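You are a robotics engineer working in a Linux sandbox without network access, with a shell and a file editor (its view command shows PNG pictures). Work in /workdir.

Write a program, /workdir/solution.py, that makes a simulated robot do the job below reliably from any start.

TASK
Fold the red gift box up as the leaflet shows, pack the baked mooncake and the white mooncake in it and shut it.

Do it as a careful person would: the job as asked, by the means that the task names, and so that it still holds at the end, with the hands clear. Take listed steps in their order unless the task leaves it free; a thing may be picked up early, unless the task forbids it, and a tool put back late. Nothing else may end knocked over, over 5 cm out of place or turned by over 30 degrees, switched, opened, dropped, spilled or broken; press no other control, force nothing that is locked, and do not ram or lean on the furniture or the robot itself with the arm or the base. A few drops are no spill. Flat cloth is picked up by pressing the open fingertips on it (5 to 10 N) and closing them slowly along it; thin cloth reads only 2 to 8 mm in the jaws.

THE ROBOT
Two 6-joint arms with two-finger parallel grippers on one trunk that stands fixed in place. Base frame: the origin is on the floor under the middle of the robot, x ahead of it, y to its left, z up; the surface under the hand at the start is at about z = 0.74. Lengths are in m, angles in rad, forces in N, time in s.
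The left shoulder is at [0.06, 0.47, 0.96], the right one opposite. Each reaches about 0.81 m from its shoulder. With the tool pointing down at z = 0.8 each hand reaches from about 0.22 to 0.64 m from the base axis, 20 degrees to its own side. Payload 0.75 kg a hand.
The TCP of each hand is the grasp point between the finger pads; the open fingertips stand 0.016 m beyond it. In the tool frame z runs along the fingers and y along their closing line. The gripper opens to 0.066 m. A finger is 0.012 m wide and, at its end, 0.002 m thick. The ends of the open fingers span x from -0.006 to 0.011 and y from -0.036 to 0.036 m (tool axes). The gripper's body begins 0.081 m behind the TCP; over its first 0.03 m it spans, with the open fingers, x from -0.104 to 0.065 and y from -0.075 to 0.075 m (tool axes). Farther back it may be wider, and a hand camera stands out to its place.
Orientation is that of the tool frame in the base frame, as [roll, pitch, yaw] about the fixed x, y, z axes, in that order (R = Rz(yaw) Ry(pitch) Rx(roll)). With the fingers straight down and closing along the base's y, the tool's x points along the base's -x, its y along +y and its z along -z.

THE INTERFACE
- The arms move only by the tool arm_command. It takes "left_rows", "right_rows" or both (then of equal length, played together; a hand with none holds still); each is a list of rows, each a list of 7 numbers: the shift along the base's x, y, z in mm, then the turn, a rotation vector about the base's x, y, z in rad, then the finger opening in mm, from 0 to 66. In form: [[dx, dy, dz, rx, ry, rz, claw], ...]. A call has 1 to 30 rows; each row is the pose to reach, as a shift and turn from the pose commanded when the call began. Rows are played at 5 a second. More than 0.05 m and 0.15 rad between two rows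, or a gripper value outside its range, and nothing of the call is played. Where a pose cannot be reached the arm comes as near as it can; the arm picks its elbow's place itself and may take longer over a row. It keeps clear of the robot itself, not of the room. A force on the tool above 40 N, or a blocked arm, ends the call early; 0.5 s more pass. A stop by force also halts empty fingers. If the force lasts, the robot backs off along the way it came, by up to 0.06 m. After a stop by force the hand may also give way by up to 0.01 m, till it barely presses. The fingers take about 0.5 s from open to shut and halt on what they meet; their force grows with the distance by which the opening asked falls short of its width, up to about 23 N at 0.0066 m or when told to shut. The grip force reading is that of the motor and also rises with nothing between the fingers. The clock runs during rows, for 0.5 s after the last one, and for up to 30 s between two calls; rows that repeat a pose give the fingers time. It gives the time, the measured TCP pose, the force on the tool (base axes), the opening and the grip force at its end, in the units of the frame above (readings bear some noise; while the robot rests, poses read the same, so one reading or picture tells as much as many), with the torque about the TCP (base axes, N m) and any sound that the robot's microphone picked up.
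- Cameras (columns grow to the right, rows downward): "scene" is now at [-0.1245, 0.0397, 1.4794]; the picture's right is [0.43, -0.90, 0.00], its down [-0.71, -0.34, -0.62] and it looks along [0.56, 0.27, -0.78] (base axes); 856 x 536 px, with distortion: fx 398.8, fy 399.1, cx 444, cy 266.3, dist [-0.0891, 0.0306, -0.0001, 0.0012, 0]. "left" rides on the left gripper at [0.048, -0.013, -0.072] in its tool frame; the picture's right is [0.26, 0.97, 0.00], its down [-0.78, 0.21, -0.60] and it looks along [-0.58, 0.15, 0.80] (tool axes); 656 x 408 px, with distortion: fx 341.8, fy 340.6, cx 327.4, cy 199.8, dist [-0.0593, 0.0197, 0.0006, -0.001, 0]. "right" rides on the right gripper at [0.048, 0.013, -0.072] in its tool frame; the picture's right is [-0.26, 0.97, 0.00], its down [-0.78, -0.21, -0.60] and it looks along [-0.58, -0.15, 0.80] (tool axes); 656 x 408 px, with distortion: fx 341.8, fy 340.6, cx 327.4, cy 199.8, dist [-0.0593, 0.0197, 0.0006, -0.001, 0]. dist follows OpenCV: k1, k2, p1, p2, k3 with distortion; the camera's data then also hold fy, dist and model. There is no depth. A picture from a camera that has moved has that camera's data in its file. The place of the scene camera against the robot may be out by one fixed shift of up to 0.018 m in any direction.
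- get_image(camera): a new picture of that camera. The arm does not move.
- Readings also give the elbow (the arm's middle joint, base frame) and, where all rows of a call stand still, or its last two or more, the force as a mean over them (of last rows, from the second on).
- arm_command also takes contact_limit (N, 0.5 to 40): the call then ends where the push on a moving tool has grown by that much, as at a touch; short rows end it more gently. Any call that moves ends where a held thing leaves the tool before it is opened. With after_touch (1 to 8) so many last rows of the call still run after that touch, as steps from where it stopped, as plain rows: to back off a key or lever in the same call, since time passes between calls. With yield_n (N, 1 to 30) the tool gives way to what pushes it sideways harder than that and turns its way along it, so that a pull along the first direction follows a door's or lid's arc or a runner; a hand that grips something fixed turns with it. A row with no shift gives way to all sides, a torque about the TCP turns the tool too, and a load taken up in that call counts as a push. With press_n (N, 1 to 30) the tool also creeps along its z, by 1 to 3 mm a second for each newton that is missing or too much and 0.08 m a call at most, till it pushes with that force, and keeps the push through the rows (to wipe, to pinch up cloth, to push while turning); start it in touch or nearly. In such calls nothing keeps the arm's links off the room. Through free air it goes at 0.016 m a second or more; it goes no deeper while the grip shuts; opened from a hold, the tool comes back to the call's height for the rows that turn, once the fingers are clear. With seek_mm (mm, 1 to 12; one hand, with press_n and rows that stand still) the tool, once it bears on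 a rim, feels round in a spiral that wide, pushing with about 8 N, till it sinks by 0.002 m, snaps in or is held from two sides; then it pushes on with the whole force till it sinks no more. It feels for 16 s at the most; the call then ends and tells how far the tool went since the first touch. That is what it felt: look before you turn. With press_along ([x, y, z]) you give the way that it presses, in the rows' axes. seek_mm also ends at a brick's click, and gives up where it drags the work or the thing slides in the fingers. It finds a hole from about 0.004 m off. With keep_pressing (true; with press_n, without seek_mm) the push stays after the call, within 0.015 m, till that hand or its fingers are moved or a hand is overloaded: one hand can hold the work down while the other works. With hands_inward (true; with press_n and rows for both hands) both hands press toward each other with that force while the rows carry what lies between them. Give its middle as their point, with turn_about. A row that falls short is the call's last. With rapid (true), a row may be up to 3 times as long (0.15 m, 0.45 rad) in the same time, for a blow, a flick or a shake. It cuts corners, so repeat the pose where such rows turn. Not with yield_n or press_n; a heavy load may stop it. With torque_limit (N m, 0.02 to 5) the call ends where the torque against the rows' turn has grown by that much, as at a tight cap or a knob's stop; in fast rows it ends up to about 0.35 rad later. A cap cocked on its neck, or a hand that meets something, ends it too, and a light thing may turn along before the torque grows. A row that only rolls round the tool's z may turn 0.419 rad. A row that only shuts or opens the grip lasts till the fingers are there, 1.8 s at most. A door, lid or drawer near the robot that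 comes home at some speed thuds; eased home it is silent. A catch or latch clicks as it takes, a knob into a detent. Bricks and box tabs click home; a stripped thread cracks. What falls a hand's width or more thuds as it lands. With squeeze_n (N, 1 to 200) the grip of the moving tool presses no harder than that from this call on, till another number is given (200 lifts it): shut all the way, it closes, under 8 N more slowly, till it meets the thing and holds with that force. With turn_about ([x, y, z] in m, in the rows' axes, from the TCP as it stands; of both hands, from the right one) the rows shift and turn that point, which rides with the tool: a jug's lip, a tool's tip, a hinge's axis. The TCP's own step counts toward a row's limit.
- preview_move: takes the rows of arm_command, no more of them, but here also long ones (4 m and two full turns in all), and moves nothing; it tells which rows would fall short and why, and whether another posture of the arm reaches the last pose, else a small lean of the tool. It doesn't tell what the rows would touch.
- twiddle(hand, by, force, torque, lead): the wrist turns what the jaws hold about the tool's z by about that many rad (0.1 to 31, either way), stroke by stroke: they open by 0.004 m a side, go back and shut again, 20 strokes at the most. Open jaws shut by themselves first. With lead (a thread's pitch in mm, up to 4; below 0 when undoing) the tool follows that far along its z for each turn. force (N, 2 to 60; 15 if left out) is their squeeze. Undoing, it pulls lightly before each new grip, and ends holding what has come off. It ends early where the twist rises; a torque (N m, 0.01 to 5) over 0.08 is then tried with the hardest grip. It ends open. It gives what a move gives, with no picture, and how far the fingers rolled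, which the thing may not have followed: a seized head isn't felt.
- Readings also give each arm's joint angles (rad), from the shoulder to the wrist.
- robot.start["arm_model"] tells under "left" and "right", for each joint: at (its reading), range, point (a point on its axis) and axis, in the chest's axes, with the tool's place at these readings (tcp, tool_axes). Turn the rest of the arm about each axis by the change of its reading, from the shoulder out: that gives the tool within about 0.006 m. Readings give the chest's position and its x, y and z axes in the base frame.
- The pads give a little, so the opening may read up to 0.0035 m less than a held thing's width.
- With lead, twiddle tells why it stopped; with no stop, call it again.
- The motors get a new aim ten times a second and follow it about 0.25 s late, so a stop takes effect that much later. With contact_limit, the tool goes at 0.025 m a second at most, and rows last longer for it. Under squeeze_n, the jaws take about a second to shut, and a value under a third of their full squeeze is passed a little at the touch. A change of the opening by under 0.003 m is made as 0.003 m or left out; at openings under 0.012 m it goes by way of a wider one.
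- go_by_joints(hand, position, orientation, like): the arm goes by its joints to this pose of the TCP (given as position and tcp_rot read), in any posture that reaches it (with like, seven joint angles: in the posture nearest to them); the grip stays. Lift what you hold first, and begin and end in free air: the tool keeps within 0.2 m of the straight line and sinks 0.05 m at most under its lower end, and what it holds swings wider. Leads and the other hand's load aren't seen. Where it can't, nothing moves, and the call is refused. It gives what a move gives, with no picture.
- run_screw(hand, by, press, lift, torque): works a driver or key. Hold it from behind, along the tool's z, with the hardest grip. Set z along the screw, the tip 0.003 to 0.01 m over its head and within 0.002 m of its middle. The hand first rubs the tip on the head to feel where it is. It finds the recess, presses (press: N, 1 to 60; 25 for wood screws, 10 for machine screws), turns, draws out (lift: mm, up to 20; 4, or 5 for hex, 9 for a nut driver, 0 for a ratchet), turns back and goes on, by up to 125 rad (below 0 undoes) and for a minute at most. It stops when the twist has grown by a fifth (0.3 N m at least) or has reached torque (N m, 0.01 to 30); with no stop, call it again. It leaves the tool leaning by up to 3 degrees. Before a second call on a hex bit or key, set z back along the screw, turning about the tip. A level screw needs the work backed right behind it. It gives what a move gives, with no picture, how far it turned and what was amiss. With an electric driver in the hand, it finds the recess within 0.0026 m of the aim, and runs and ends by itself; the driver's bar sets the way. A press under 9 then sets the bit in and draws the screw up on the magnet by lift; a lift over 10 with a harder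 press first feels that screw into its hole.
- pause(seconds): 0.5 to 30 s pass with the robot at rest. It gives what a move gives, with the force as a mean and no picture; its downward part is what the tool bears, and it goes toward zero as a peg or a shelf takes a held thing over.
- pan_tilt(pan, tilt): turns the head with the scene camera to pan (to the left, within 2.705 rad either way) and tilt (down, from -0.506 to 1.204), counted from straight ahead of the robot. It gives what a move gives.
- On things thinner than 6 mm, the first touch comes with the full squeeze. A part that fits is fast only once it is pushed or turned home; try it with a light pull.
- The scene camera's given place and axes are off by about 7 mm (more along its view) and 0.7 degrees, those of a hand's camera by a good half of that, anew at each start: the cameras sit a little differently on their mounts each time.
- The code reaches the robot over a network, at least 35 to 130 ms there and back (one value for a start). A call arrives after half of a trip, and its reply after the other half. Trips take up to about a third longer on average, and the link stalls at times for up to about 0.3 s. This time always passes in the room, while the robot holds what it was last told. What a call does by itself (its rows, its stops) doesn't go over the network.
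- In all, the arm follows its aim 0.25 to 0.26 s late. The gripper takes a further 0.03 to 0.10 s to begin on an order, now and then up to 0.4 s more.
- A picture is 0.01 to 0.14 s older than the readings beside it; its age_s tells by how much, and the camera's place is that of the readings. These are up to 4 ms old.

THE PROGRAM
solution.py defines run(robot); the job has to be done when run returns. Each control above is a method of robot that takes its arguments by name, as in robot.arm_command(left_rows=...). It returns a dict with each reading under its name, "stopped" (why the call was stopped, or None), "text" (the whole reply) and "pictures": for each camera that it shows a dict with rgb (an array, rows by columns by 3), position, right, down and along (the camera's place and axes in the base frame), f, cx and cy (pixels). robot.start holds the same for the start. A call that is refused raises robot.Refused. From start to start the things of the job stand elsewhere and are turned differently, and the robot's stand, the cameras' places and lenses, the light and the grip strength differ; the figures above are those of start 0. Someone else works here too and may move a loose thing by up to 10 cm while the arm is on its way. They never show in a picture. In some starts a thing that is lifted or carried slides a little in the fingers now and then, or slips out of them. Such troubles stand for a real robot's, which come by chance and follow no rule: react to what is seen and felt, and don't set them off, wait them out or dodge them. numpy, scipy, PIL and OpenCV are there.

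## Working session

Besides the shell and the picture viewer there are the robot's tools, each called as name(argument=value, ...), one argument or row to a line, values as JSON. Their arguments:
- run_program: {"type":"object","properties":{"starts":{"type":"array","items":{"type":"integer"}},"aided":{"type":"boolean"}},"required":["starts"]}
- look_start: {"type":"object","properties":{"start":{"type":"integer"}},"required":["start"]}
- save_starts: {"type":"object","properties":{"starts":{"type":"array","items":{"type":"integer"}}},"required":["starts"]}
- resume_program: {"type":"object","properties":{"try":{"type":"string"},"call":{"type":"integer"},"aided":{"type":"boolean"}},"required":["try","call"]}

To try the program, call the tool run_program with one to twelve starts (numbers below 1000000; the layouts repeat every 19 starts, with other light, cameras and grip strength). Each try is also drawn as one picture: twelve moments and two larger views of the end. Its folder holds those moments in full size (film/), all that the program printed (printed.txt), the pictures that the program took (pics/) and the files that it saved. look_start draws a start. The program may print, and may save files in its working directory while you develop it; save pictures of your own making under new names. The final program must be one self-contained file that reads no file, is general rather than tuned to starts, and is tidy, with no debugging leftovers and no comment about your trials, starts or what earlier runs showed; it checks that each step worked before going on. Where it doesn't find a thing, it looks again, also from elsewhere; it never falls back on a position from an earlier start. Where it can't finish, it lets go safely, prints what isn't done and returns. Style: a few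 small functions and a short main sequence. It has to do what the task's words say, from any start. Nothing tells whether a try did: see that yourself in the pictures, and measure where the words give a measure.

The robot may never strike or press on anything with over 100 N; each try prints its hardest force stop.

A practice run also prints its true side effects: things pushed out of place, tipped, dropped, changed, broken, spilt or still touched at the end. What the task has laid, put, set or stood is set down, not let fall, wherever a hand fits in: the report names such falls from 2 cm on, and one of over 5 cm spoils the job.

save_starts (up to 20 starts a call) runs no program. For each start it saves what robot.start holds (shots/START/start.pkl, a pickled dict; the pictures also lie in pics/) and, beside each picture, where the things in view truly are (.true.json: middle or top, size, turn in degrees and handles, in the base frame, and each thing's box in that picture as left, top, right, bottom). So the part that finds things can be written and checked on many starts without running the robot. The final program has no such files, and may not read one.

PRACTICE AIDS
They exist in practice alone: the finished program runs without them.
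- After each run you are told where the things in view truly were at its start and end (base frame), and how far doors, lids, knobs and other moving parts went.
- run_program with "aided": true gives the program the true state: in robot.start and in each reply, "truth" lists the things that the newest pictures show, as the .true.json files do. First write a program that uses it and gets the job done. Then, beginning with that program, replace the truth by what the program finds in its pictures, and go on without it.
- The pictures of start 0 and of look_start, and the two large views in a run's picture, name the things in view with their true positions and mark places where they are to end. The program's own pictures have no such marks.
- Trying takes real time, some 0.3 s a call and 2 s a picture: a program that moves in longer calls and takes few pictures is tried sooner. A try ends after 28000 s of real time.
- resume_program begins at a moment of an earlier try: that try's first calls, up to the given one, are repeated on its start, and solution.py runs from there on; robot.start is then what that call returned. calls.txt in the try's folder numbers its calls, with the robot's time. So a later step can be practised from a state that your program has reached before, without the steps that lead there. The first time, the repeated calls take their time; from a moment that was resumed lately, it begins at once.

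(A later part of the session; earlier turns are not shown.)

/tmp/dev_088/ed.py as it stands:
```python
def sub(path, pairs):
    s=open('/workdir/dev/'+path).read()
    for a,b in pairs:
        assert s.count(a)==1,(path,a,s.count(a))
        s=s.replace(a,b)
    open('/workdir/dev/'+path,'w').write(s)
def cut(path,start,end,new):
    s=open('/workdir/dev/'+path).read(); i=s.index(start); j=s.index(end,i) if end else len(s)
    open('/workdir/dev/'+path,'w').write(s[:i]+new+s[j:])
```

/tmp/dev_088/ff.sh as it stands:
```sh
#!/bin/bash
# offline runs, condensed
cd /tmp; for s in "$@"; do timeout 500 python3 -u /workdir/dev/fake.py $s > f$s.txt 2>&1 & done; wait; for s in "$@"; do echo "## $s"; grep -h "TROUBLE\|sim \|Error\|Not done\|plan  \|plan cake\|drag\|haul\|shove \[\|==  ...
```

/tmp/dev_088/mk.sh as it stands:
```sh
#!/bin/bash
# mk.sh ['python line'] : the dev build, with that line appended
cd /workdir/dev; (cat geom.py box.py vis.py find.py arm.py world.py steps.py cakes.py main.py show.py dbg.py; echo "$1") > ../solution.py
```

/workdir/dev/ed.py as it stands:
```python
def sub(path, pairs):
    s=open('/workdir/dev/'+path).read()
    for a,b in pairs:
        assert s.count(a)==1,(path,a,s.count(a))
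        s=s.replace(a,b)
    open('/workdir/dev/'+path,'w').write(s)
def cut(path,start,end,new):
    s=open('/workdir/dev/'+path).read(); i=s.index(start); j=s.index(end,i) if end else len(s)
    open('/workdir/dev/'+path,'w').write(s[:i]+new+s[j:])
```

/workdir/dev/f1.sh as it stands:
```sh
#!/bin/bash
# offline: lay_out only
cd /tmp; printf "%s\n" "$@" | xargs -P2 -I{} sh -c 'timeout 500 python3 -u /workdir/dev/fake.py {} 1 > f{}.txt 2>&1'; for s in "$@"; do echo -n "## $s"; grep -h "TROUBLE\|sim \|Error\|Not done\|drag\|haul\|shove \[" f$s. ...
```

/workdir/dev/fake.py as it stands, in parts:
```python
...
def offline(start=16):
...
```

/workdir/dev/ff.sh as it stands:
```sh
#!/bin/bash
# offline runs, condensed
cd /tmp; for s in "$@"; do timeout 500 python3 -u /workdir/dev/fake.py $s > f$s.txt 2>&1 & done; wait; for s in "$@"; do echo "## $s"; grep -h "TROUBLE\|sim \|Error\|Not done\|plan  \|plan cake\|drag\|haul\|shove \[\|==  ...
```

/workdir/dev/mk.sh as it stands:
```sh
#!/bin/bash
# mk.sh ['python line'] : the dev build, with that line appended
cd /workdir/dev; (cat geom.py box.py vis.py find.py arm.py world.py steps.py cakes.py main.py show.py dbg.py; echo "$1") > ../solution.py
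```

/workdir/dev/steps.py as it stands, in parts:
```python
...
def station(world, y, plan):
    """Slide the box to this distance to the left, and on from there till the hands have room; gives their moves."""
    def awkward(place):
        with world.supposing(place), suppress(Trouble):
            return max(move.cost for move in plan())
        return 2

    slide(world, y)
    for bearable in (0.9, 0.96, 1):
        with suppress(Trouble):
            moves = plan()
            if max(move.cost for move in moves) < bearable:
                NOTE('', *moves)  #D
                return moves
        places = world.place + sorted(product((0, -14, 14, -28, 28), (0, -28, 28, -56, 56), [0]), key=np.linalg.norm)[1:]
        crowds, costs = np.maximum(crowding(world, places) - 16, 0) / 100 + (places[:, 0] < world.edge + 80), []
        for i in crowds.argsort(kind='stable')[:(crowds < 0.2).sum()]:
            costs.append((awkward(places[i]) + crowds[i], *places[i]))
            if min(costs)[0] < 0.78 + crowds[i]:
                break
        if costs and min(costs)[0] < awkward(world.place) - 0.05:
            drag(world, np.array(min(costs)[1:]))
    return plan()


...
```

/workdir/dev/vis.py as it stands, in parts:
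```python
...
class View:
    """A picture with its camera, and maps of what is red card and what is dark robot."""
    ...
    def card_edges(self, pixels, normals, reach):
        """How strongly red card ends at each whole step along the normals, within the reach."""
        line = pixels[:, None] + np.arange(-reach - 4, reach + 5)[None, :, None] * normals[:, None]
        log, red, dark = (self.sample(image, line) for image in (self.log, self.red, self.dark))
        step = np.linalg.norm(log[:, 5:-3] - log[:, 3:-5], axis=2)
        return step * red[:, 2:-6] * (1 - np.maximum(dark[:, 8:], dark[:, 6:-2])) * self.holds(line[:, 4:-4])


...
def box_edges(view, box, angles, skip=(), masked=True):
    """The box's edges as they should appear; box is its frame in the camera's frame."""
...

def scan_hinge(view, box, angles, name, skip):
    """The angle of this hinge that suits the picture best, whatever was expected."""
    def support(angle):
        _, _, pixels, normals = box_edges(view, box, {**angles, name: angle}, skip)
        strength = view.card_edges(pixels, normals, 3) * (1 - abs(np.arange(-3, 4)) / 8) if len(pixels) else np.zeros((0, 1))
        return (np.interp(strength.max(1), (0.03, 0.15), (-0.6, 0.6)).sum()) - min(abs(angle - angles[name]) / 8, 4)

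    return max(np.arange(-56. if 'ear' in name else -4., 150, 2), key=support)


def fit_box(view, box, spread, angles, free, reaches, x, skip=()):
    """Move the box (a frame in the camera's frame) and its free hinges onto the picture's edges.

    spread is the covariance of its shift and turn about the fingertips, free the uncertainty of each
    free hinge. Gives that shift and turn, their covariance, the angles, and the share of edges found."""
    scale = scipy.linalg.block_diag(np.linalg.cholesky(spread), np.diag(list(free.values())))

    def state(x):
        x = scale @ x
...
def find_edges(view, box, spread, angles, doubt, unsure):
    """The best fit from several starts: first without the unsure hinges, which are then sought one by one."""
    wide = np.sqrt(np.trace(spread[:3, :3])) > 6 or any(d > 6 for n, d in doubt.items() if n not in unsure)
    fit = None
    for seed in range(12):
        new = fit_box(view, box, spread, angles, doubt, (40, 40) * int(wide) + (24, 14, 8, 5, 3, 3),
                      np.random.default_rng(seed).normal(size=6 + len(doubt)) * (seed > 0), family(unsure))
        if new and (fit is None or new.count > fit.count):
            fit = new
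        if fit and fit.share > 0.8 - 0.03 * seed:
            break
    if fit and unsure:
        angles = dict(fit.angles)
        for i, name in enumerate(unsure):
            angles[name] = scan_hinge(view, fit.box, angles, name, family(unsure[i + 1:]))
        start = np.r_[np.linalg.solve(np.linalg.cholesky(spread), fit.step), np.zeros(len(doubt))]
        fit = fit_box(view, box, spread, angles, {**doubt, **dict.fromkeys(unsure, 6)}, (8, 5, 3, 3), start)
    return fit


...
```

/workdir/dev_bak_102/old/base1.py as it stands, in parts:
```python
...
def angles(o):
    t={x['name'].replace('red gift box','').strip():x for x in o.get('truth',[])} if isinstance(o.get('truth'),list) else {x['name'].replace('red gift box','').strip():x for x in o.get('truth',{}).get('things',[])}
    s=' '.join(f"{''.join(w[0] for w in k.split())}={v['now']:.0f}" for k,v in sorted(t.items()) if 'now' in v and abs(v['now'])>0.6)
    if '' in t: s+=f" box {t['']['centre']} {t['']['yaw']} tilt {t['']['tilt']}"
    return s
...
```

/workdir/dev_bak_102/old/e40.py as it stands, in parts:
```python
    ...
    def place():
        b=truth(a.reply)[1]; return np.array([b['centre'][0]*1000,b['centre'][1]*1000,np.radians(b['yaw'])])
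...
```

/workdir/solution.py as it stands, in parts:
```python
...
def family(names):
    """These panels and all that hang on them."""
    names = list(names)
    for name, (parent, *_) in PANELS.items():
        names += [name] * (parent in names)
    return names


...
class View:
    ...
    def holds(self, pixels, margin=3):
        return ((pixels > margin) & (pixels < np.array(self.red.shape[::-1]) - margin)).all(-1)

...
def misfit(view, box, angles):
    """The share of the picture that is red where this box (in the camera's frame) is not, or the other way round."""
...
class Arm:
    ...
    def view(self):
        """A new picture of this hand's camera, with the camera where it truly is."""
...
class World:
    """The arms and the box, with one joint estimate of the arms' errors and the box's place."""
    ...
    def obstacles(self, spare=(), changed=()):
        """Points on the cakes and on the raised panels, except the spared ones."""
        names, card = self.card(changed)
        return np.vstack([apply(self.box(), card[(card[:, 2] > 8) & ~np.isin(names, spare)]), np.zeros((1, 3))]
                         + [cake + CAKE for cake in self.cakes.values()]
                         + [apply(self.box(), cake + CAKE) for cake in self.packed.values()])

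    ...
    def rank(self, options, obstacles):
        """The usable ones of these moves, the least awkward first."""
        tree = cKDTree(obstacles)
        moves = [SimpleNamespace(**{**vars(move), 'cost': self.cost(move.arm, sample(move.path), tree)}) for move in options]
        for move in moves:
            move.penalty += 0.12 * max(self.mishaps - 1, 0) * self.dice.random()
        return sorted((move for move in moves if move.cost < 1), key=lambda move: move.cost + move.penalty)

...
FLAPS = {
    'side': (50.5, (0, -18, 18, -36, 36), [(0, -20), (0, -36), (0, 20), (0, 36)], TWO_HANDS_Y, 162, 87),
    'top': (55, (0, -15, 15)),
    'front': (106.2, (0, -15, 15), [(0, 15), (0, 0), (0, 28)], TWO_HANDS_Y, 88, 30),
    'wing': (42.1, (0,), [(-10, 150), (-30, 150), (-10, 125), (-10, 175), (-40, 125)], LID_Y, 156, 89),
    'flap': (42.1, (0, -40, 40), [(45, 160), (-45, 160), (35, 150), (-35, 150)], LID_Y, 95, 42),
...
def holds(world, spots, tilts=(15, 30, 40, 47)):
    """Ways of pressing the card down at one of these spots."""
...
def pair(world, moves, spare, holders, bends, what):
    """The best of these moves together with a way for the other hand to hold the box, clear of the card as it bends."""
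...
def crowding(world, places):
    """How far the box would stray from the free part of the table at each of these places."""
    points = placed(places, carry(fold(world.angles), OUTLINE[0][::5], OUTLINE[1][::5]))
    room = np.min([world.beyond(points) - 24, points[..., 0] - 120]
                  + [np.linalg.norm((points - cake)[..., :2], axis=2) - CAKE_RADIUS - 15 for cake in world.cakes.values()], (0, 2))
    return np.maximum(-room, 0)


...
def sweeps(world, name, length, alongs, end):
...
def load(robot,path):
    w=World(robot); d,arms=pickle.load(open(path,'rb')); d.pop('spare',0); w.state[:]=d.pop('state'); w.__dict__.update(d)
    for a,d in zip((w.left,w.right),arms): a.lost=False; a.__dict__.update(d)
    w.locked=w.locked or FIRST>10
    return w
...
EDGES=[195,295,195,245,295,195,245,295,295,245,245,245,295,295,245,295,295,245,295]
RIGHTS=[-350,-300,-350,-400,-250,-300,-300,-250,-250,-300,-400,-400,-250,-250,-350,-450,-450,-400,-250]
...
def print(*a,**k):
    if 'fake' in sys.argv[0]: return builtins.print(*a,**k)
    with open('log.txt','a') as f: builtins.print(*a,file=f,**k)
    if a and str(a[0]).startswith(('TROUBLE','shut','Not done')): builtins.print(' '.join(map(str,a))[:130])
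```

```bash
cd /workdir/dev; python3 - <<'E'
from ed import sub,cut
cut('vis.py','def scan_hinge(','def fit_box(','''def scan_hinges(view, box, angles, names, skip):
    """The angle of this hinge, or those of the front wall's three, that suit the picture best, whatever was expected."""
    def support(guess):
        _, _, pixels, normals = box_edges(view, box, {**angles, **guess}, skip)
        strength = view.card_edges(pixels, normals, 3) * (1 - abs(np.arange(-3, 4)) / 8) if len(pixels) else np.zeros((0, 1))
        return (np.interp(strength.max(1), (0.03, 0.15), (-0.6, 0.6)).sum()) - min(abs(guess[names[0]] - angles[names[0]]) / 8, 4)

    if len(names) > 1:
        guesses = [(front, bent * share, bent * (1 - share)) for front, bent, share
                   in product(np.arange(20., 95, 2), range(0, 186, 5), (0.5, 0.8)) if bent * share < 105]
    else:
        guesses = product(np.arange(-56. if 'ear' in names[0] else -4., 150, 2))
    return max((dict(zip(names, guess)) for guess in guesses), key=support)


''')
sub('vis.py',[
("""        for i, name in enumerate(unsure):
            angles[name] = scan_hinge(view, fit.box, angles, name, family(unsure[i + 1:]))
""","""        for i, names in enumerate([unsure] if 'inner' in unsure else product(unsure)):
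            angles.update(scan_hinges(view, fit.box, angles, names, family(unsure[i + len(names):])))
"""),
("""{**doubt, **dict.fromkeys(unsure, 6)}, (8""","""{**doubt, **{n: 2 if n == 'inner' else 6 for n in unsure}}, (8"""),
])
E
./mk.sh; cat > /tmp/t.py <<'E'
import sys,glob,pickle,time; sys.path.insert(0,'/workdir')
from solution import *
from builtins import print
for i in [112,*range(115,127)]:
    try: pic,box,spread,angles,doubt,unsure,true=pickle.load(open(f'/workdir/runs/102_start58/look{i:03d}.pkl','rb'))[:7]
    except Exception as e: continue
    t=time.time(); v=View(pic); fit=find_edges(v,box,spread,angles,doubt,unsure)
    print(i,unsure,'share %.2f mis %.2f'%(fit.share,misfit(v,fit.box,fit.angles)),[(round(fit.angles[n]),round(true[n]) if n in true else None,round(fit.doubt[n],1),int(sum(fit.support[m] for m in family([n])))) for n in unsure],'%.0fs'%(time.time()-t))
E
cd /tmp; python3 t.py
```

```text
112 ('front', 'top', 'inner') share 0.83 mis 0.01 [(31, 32, np.float64(0.8), 84), (3, 10, np.float64(2.4), 60), (11, 1, np.float64(1.9), 60)] 24s
115 ('front', 'top', 'inner') share 0.92 mis 0.01 [(41, 41, np.float64(0.7), 147), (7, 11, np.float64(2.2), 64), (5, 2, np.float64(1.9), 64)] 24s
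116 ('front', 'top', 'inner') share 0.83 mis 0.01 [(41, 41, np.float64(0.7), 156), (10, 11, np.float64(2.1), 82), (2, 2, np.float64(1.9), 82)] 24s
117 ('front', 'top', 'inner') share 0.87 mis 0.01 [(41, 41, np.float64(0.8), 165), (7, 11, np.float64(2.2), 82), (5, 2, np.float64(1.9), 82)] 26s
118 ('front', 'top', 'inner') share 0.79 mis 0.01 [(41, 41, np.float64(1.0), 99), (8, 11, np.float64(2.4), 66), (2, 2, np.float64(1.9), 66)] 18s
119 ('front', 'top', 'inner') share 0.92 mis 0.01 [(41, 41, np.float64(0.7), 165), (7, 11, np.float64(2.2), 82), (5, 2, np.float64(1.9), 82)] 18s
120 ('front', 'top', 'inner') share 0.86 mis 0.01 [(41, 41, np.float64(0.7), 153), (10, 11, np.float64(2.2), 82), (2, 2, np.float64(1.9), 82)] 24s
121 ('front', 'top', 'inner') share 0.84 mis 0.01 [(40, 41, np.float64(0.8), 114), (11, 11, np.float64(2.3), 82), (2, 2, np.float64(1.9), 82)] 26s
122 ('front', 'top', 'inner') share 0.85 mis 0.01 [(40, 41, np.float64(0.9), 117), (11, 11, np.float64(2.7), 82), (3, 2, np.float64(1.9), 82)] 26s
123 ('front', 'top', 'inner') share 0.92 mis 0.01 [(41, 41, np.float64(0.7), 161), (10, 11, np.float64(2.1), 78), (2, 2, np.float64(1.9), 78)] 21s
124 ('front', 'top', 'inner') share 0.86 mis 0.01 [(41, 41, np.float64(0.7), 168), (10, 11, np.float64(2.2), 82), (2, 2, np.float64(1.9), 82)] 23s
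125 ('front', 'top', 'inner') share 0.85 mis 0.01 [(41, 41, np.float64(0.8), 165), (8, 11, np.float64(2.3), 82), (5, 2, np.float64(1.9), 82)] 23s
126 ('front', 'top', 'inner') share 0.83 mis 0.01 [(40, 41, np.float64(0.9), 126), (11, 11, np.float64(2.6), 82), (2, 2, np.float64(1.9), 82)] 21s
```

```bash
cd /workdir/dev; sed -i "s/2 if n == 'inner' else 6/1 if n == 'inner' else 6/" vis.py; ./mk.sh; cat > /tmp/t2.py <<'E'
import sys,glob,pickle,time; sys.path.insert(0,'/workdir')
from solution import *
from builtins import print
n=0
for f in sorted(glob.glob('/workdir/runs/102_start*/look*.pkl')):
    pic,box,spread,angles,doubt,unsure,true=pickle.load(open(f,'rb'))[:7]
    v=View(pic); p=np.percentile(v.rgb.max(2),97)
    if p<150 and 'inner' not in unsure:
        fit=find_edges(v,box,spread,angles,doubt,unsure); n+=1
        print(f[18:],'p97 %.0f'%p,'mis %.2f'%misfit(v,box,angles), fit and ('%d %.2f %.2f'%(fit.count,fit.share,misfit(v,fit.box,fit.angles))))
        if n>24: break
E
cd /tmp; python3 t2.py; cd /workdir/dev; time ./ff.sh 0 5
```

```text
start40/look024.pkl p97 150 mis 0.01 39 0.95 0.00
start40/look052.pkl p97 134 mis 0.01 26 0.93 0.01
start40/look053.pkl p97 143 mis 0.01 109 0.97 0.00
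start40/look055.pkl p97 143 mis 0.01 191 0.98 0.01
start40/look061.pkl p97 141 mis 0.01 183 0.99 0.00
start40/look063.pkl p97 129 mis 0.01 64 0.96 0.01
start40/look065.pkl p97 149 mis 0.00 94 0.87 0.01
start40/look067.pkl p97 136 mis 0.00 118 0.86 0.00
start40/look068.pkl p97 144 mis 0.00 135 1.00 0.00
start40/look069.pkl p97 150 mis 0.03 236 0.90 0.01
start40/look070.pkl p97 138 mis 0.01 57 0.93 0.01
start40/look071.pkl p97 132 mis 0.01 80 0.99 0.00
start40/look072.pkl p97 144 mis 0.01 79 0.91 0.01
start40/look076.pkl p97 128 mis 0.01 23 0.44 0.01
start40/look077.pkl p97 146 mis 0.01 93 0.96 0.01
start40/look082.pkl p97 148 mis 0.02 154 0.78 0.01
start40/look086.pkl p97 137 mis 0.01 24 0.35 0.01
start40/look087.pkl p97 143 mis 0.02 147 0.82 0.01
start40/look096.pkl p97 142 mis 0.01 96 0.96 0.00
start40/look118.pkl p97 149 mis 0.00 117 0.76 0.00
start40/look128.pkl p97 125 mis 0.01 129 0.70 0.01
start41/look093.pkl p97 142 mis 0.01 70 0.90 0.01
start41/look128.pkl p97 145 mis 0.01 116 0.74 0.02
start43/look068.pkl p97 147 mis 0.01 83 1.00 0.01
start43/look070.pkl p97 122 mis 0.01 47 0.98 0.01
## 0
== 0;== 1; d to [400. 232.] ; s -20 to [387. 247.] ; d to [436. 232.] ; s -20 to [429. 250.] ; d to [535. 232.] ; s -20 to [534. 252.] ; d to [373. 260.] ; s -20 to [359. 220.] ; d to [373. 316.] ; s -50 to [290. 256.] ; s -11 to [267. 253.] ; d to [337. 50.] ;== 2; d to [341. 160.] ;== 3; d to [341. 50.] ;== 4; d to [359. 160.] ; d to [373. 160.] ; d to [359. 50.] ; d to [387. 50.] ;== 5; d to [359. 50.] ;== 6; d to [386. 50.] ;== 7; plan | r 0.43 | l 0.80;== 8; d to [358. 50.] ;== 9; d to [386. 50.] ; plan | r 0.41 | l 0.83;== 10; plan | r 0.82 | l 0.69;== 11; haul l 0.38 grip 8.6 to [405. 160.] ;== 12;== 13;== 14; d to [352. -70.] ;== 15; haul r 0.04 grip 8.6 to [386. -70.]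 ; haul r 0.00 grip 8.6 to [372. -70.] ;== 16; haul r 0.00 grip 8.6 to [386. -70.] ;== 17;== 18;== 19; plan cake (np.float64(140.0), 0) | r 0.81;== 20;sim 1292.7999999999977 calls 689 pics 133 cpu 198.65349507331848;
## 5
== 0;== 1; d to [283. 302.] ; s 20 to [280. 322.] ; d to [301. 232.] ; s 20 to [291. 249.] ; d to [310. 148.] ; s 35 to [281. 167.] ; d to [319. 78.] ; s 17 to [302. 80.] ; d to [337. 50.] ;== 2; d to [337. 160.] ;== 3; d to [341. 50.] ;== 4; d to [359. 160.] ; d to [373. 160.] ; d to [359. 50.] ; d to [387. 50.] ;== 5; d to [359. 50.] ;== 6;== 7; d to [386. 50.] ; plan | r 0.43 | l 0.80;== 8; d to [358. 50.] ;== 9; d to [386. 50.] ; plan | r 0.41 | l 0.83;== 10; plan | r 0.82 | l 0.69;== 11; haul l 0.38 grip 8.6 to [386. 160.] ;== 12;== 13;== 14; d to [352. -70.] ;== 15; haul r 0.04 grip 8.6 to [386. -70.] ; haul r 0.00 grip 8.6 to [372. -70.] ;== 16; haul r 0.00 grip 8.6 to [386. -70.] ;== 17;== 18;== 19; plan cake (np.float64(140.0), 0) | r 0.81;== 20;sim 1190.3999999999987 calls 652 pics 126 cpu 184.7478003501892;
real	3m19.588s
user	5m48.513s
sys	0m30.223s
```

```bash
cd /workdir/dev; cat > land2.py <<'E'
import sys; K=int(sys.argv[1]); sys.argv=['fake']
import fake,solution as S,numpy as np
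from solution import *
f=fake.offline(K); w=S.World(f); w.edge=S.EDGES[K]; w.alley=S.RIGHTS[K]+np.array(S.ALLEY)
w.cakes={'baked':np.array([335,-180,740.]),'white':np.array([430,-180,740.])}
name='side-'
w.angles.update({'side+':89,'fear+':-41,'bear+':-41,'top':10,'side-':14})
xs,ys=(350,359,366,373,380,387),(-6,22,50,78,106,134,162)
length,alongs,spots,y,end,_=FLAPS['side']
print(K,name,'  ',ys)
for x in xs:
    row=[]
    for y in ys:
        w.place[:]=x,y,0
        mv=w.rank(sweeps(w,name,length,alongs,end),w.obstacles(family([name])))
        s=' '.join('%s%.2f'%(a.side[0],min([m.cost for m in mv if m.arm is a],default=9)) for a in w.arms)
        try:
            m,h=pair(w,sweeps(w,name,length,alongs,end),family([name]),holds(w,spots),[{name:end*i/5} for i in (2,3,4,5)],'')
            s+=' %s%.2f/%.2f'%(m.arm.side[0],m.cost,h.cost)
        except Trouble: s+='     --    '
        row.append(s+' c%2d'%crowding(w,w.place[None])[0])
    print(x,'|'.join(row))
E
python3 land2.py 0
```

```text
0 side-    (-6, 22, 50, 78, 106, 134, 162)
350 l9.00 r9.00     --     c25|l9.00 r9.00     --     c 0|l9.00 r9.00     --     c 0|l9.00 r9.00     --     c 0|l9.00 r9.00     --     c 0|l9.00 r9.00     --     c 0|l9.00 r9.00     --     c 0
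359 l9.00 r9.00     --     c25|l9.00 r9.00     --     c 8|l9.00 r9.00     --     c 8|l9.00 r9.00     --     c 8|l9.00 r9.00     --     c 8|l9.00 r9.00     --     c 8|l9.00 r9.00     --     c 8
366 l9.00 r9.00     --     c27|l9.00 r9.00     --     c15|l9.00 r9.00     --     c15|l9.00 r9.00     --     c15|l9.00 r9.00     --     c15|l9.00 r9.00     --     c15|l9.00 r9.00     --     c15
373 l0.95 r0.95 r0.98/0.52 c28|l0.89 r0.94 r0.99/0.33 c18|l0.86 r0.86 l0.99/0.83 c18|l0.79 r0.86 r0.86/0.14 c18|l0.71 r0.86 r0.86/0.14 c16|l0.70 r0.84 r0.86/0.16 c16|l0.70 r0.86 l0.97/0.79 c16
380 l0.36 r0.35 r0.39/0.54 c28|l0.35 r0.39 r0.48/0.29 c25|l0.35 r0.40 r0.43/0.26 c25|l0.34 r0.45 r0.54/0.19 c25|l0.33 r0.50 r0.71/0.14 c23|l0.32 r0.61 r0.61/0.16 c23|l0.24 r0.65 r0.65/0.16 c23
387 l0.27 r0.24 r0.30/0.56 c32|l0.24 r0.27 r0.46/0.31 c32|l0.13 r0.39 r0.42/0.28 c32|l0.10 r0.45 l0.16/0.76 c32|l0.08 r0.51 l0.11/0.82 c24|l-0.01 r0.63 l0.30/0.98 c24|l-0.04 r0.66 l0.47/0.86 c24
```

```bash
cd /workdir/dev; sed -i 's/product((0, -14, 14, -28, 28), (0, -28/product((0, -14, 14, 21, -28, 28), (0, -28/' steps.py; ./mk.sh; ./f1.sh 1 6 8 9 13 18
```

```text
## 1 d to [513 288] -101; s77 50 to [537 189] -51; d to [396 190] -51; s66 20 to [381 203] -31; d to [405 120] -31; s66 31 to [375 128] 0; d to [405 50] 0;sim 23253 428;
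## 6 s77 -20 to [380 222] 58; d to [406 302] 58; s77 -50 to [321 246] 8; d to [334 232] 8; s77 -8 to [317 231] 0; d to [388 50] 0;sim 24413000000000008 385;
## 8 d to [423 246] -62; s66 20 to [411 262] -42; d to [414 176] -42; s66 42 to [376 191] 0; d to [405 50] 0;sim 20193000000000006 355;
## 9 d to [388 274] 85; s77 -20 to [378 233] 65; d to [370 316] 65; s77 -35 to [321 262] 30; d to [361 316] 30; s77 -20 to [322 302] 10; d to [343 288] 10; s77 -10 to [322 286] -0; d to [388 50] -0;sim 29553000000000003 644;
## 13 d to [414 344] 71; s77 -20 to [394 307] 51; d to [432 344] 51; s77 -35 to [371 304] 16; d to [396 260] 16; s77 -16 to [363 255] -0; d to [405 50] -0;sim 24553000000000006 511;
## 18 d to [378 288] -74; s66 20 to [369 306] -54; d to [396 204] -54; s66 35 to [368 224] -19; d to [387 176] -19; s66 19 to [369 179] 0; d to [405 50] 0;sim 2305300000000001 500;
```

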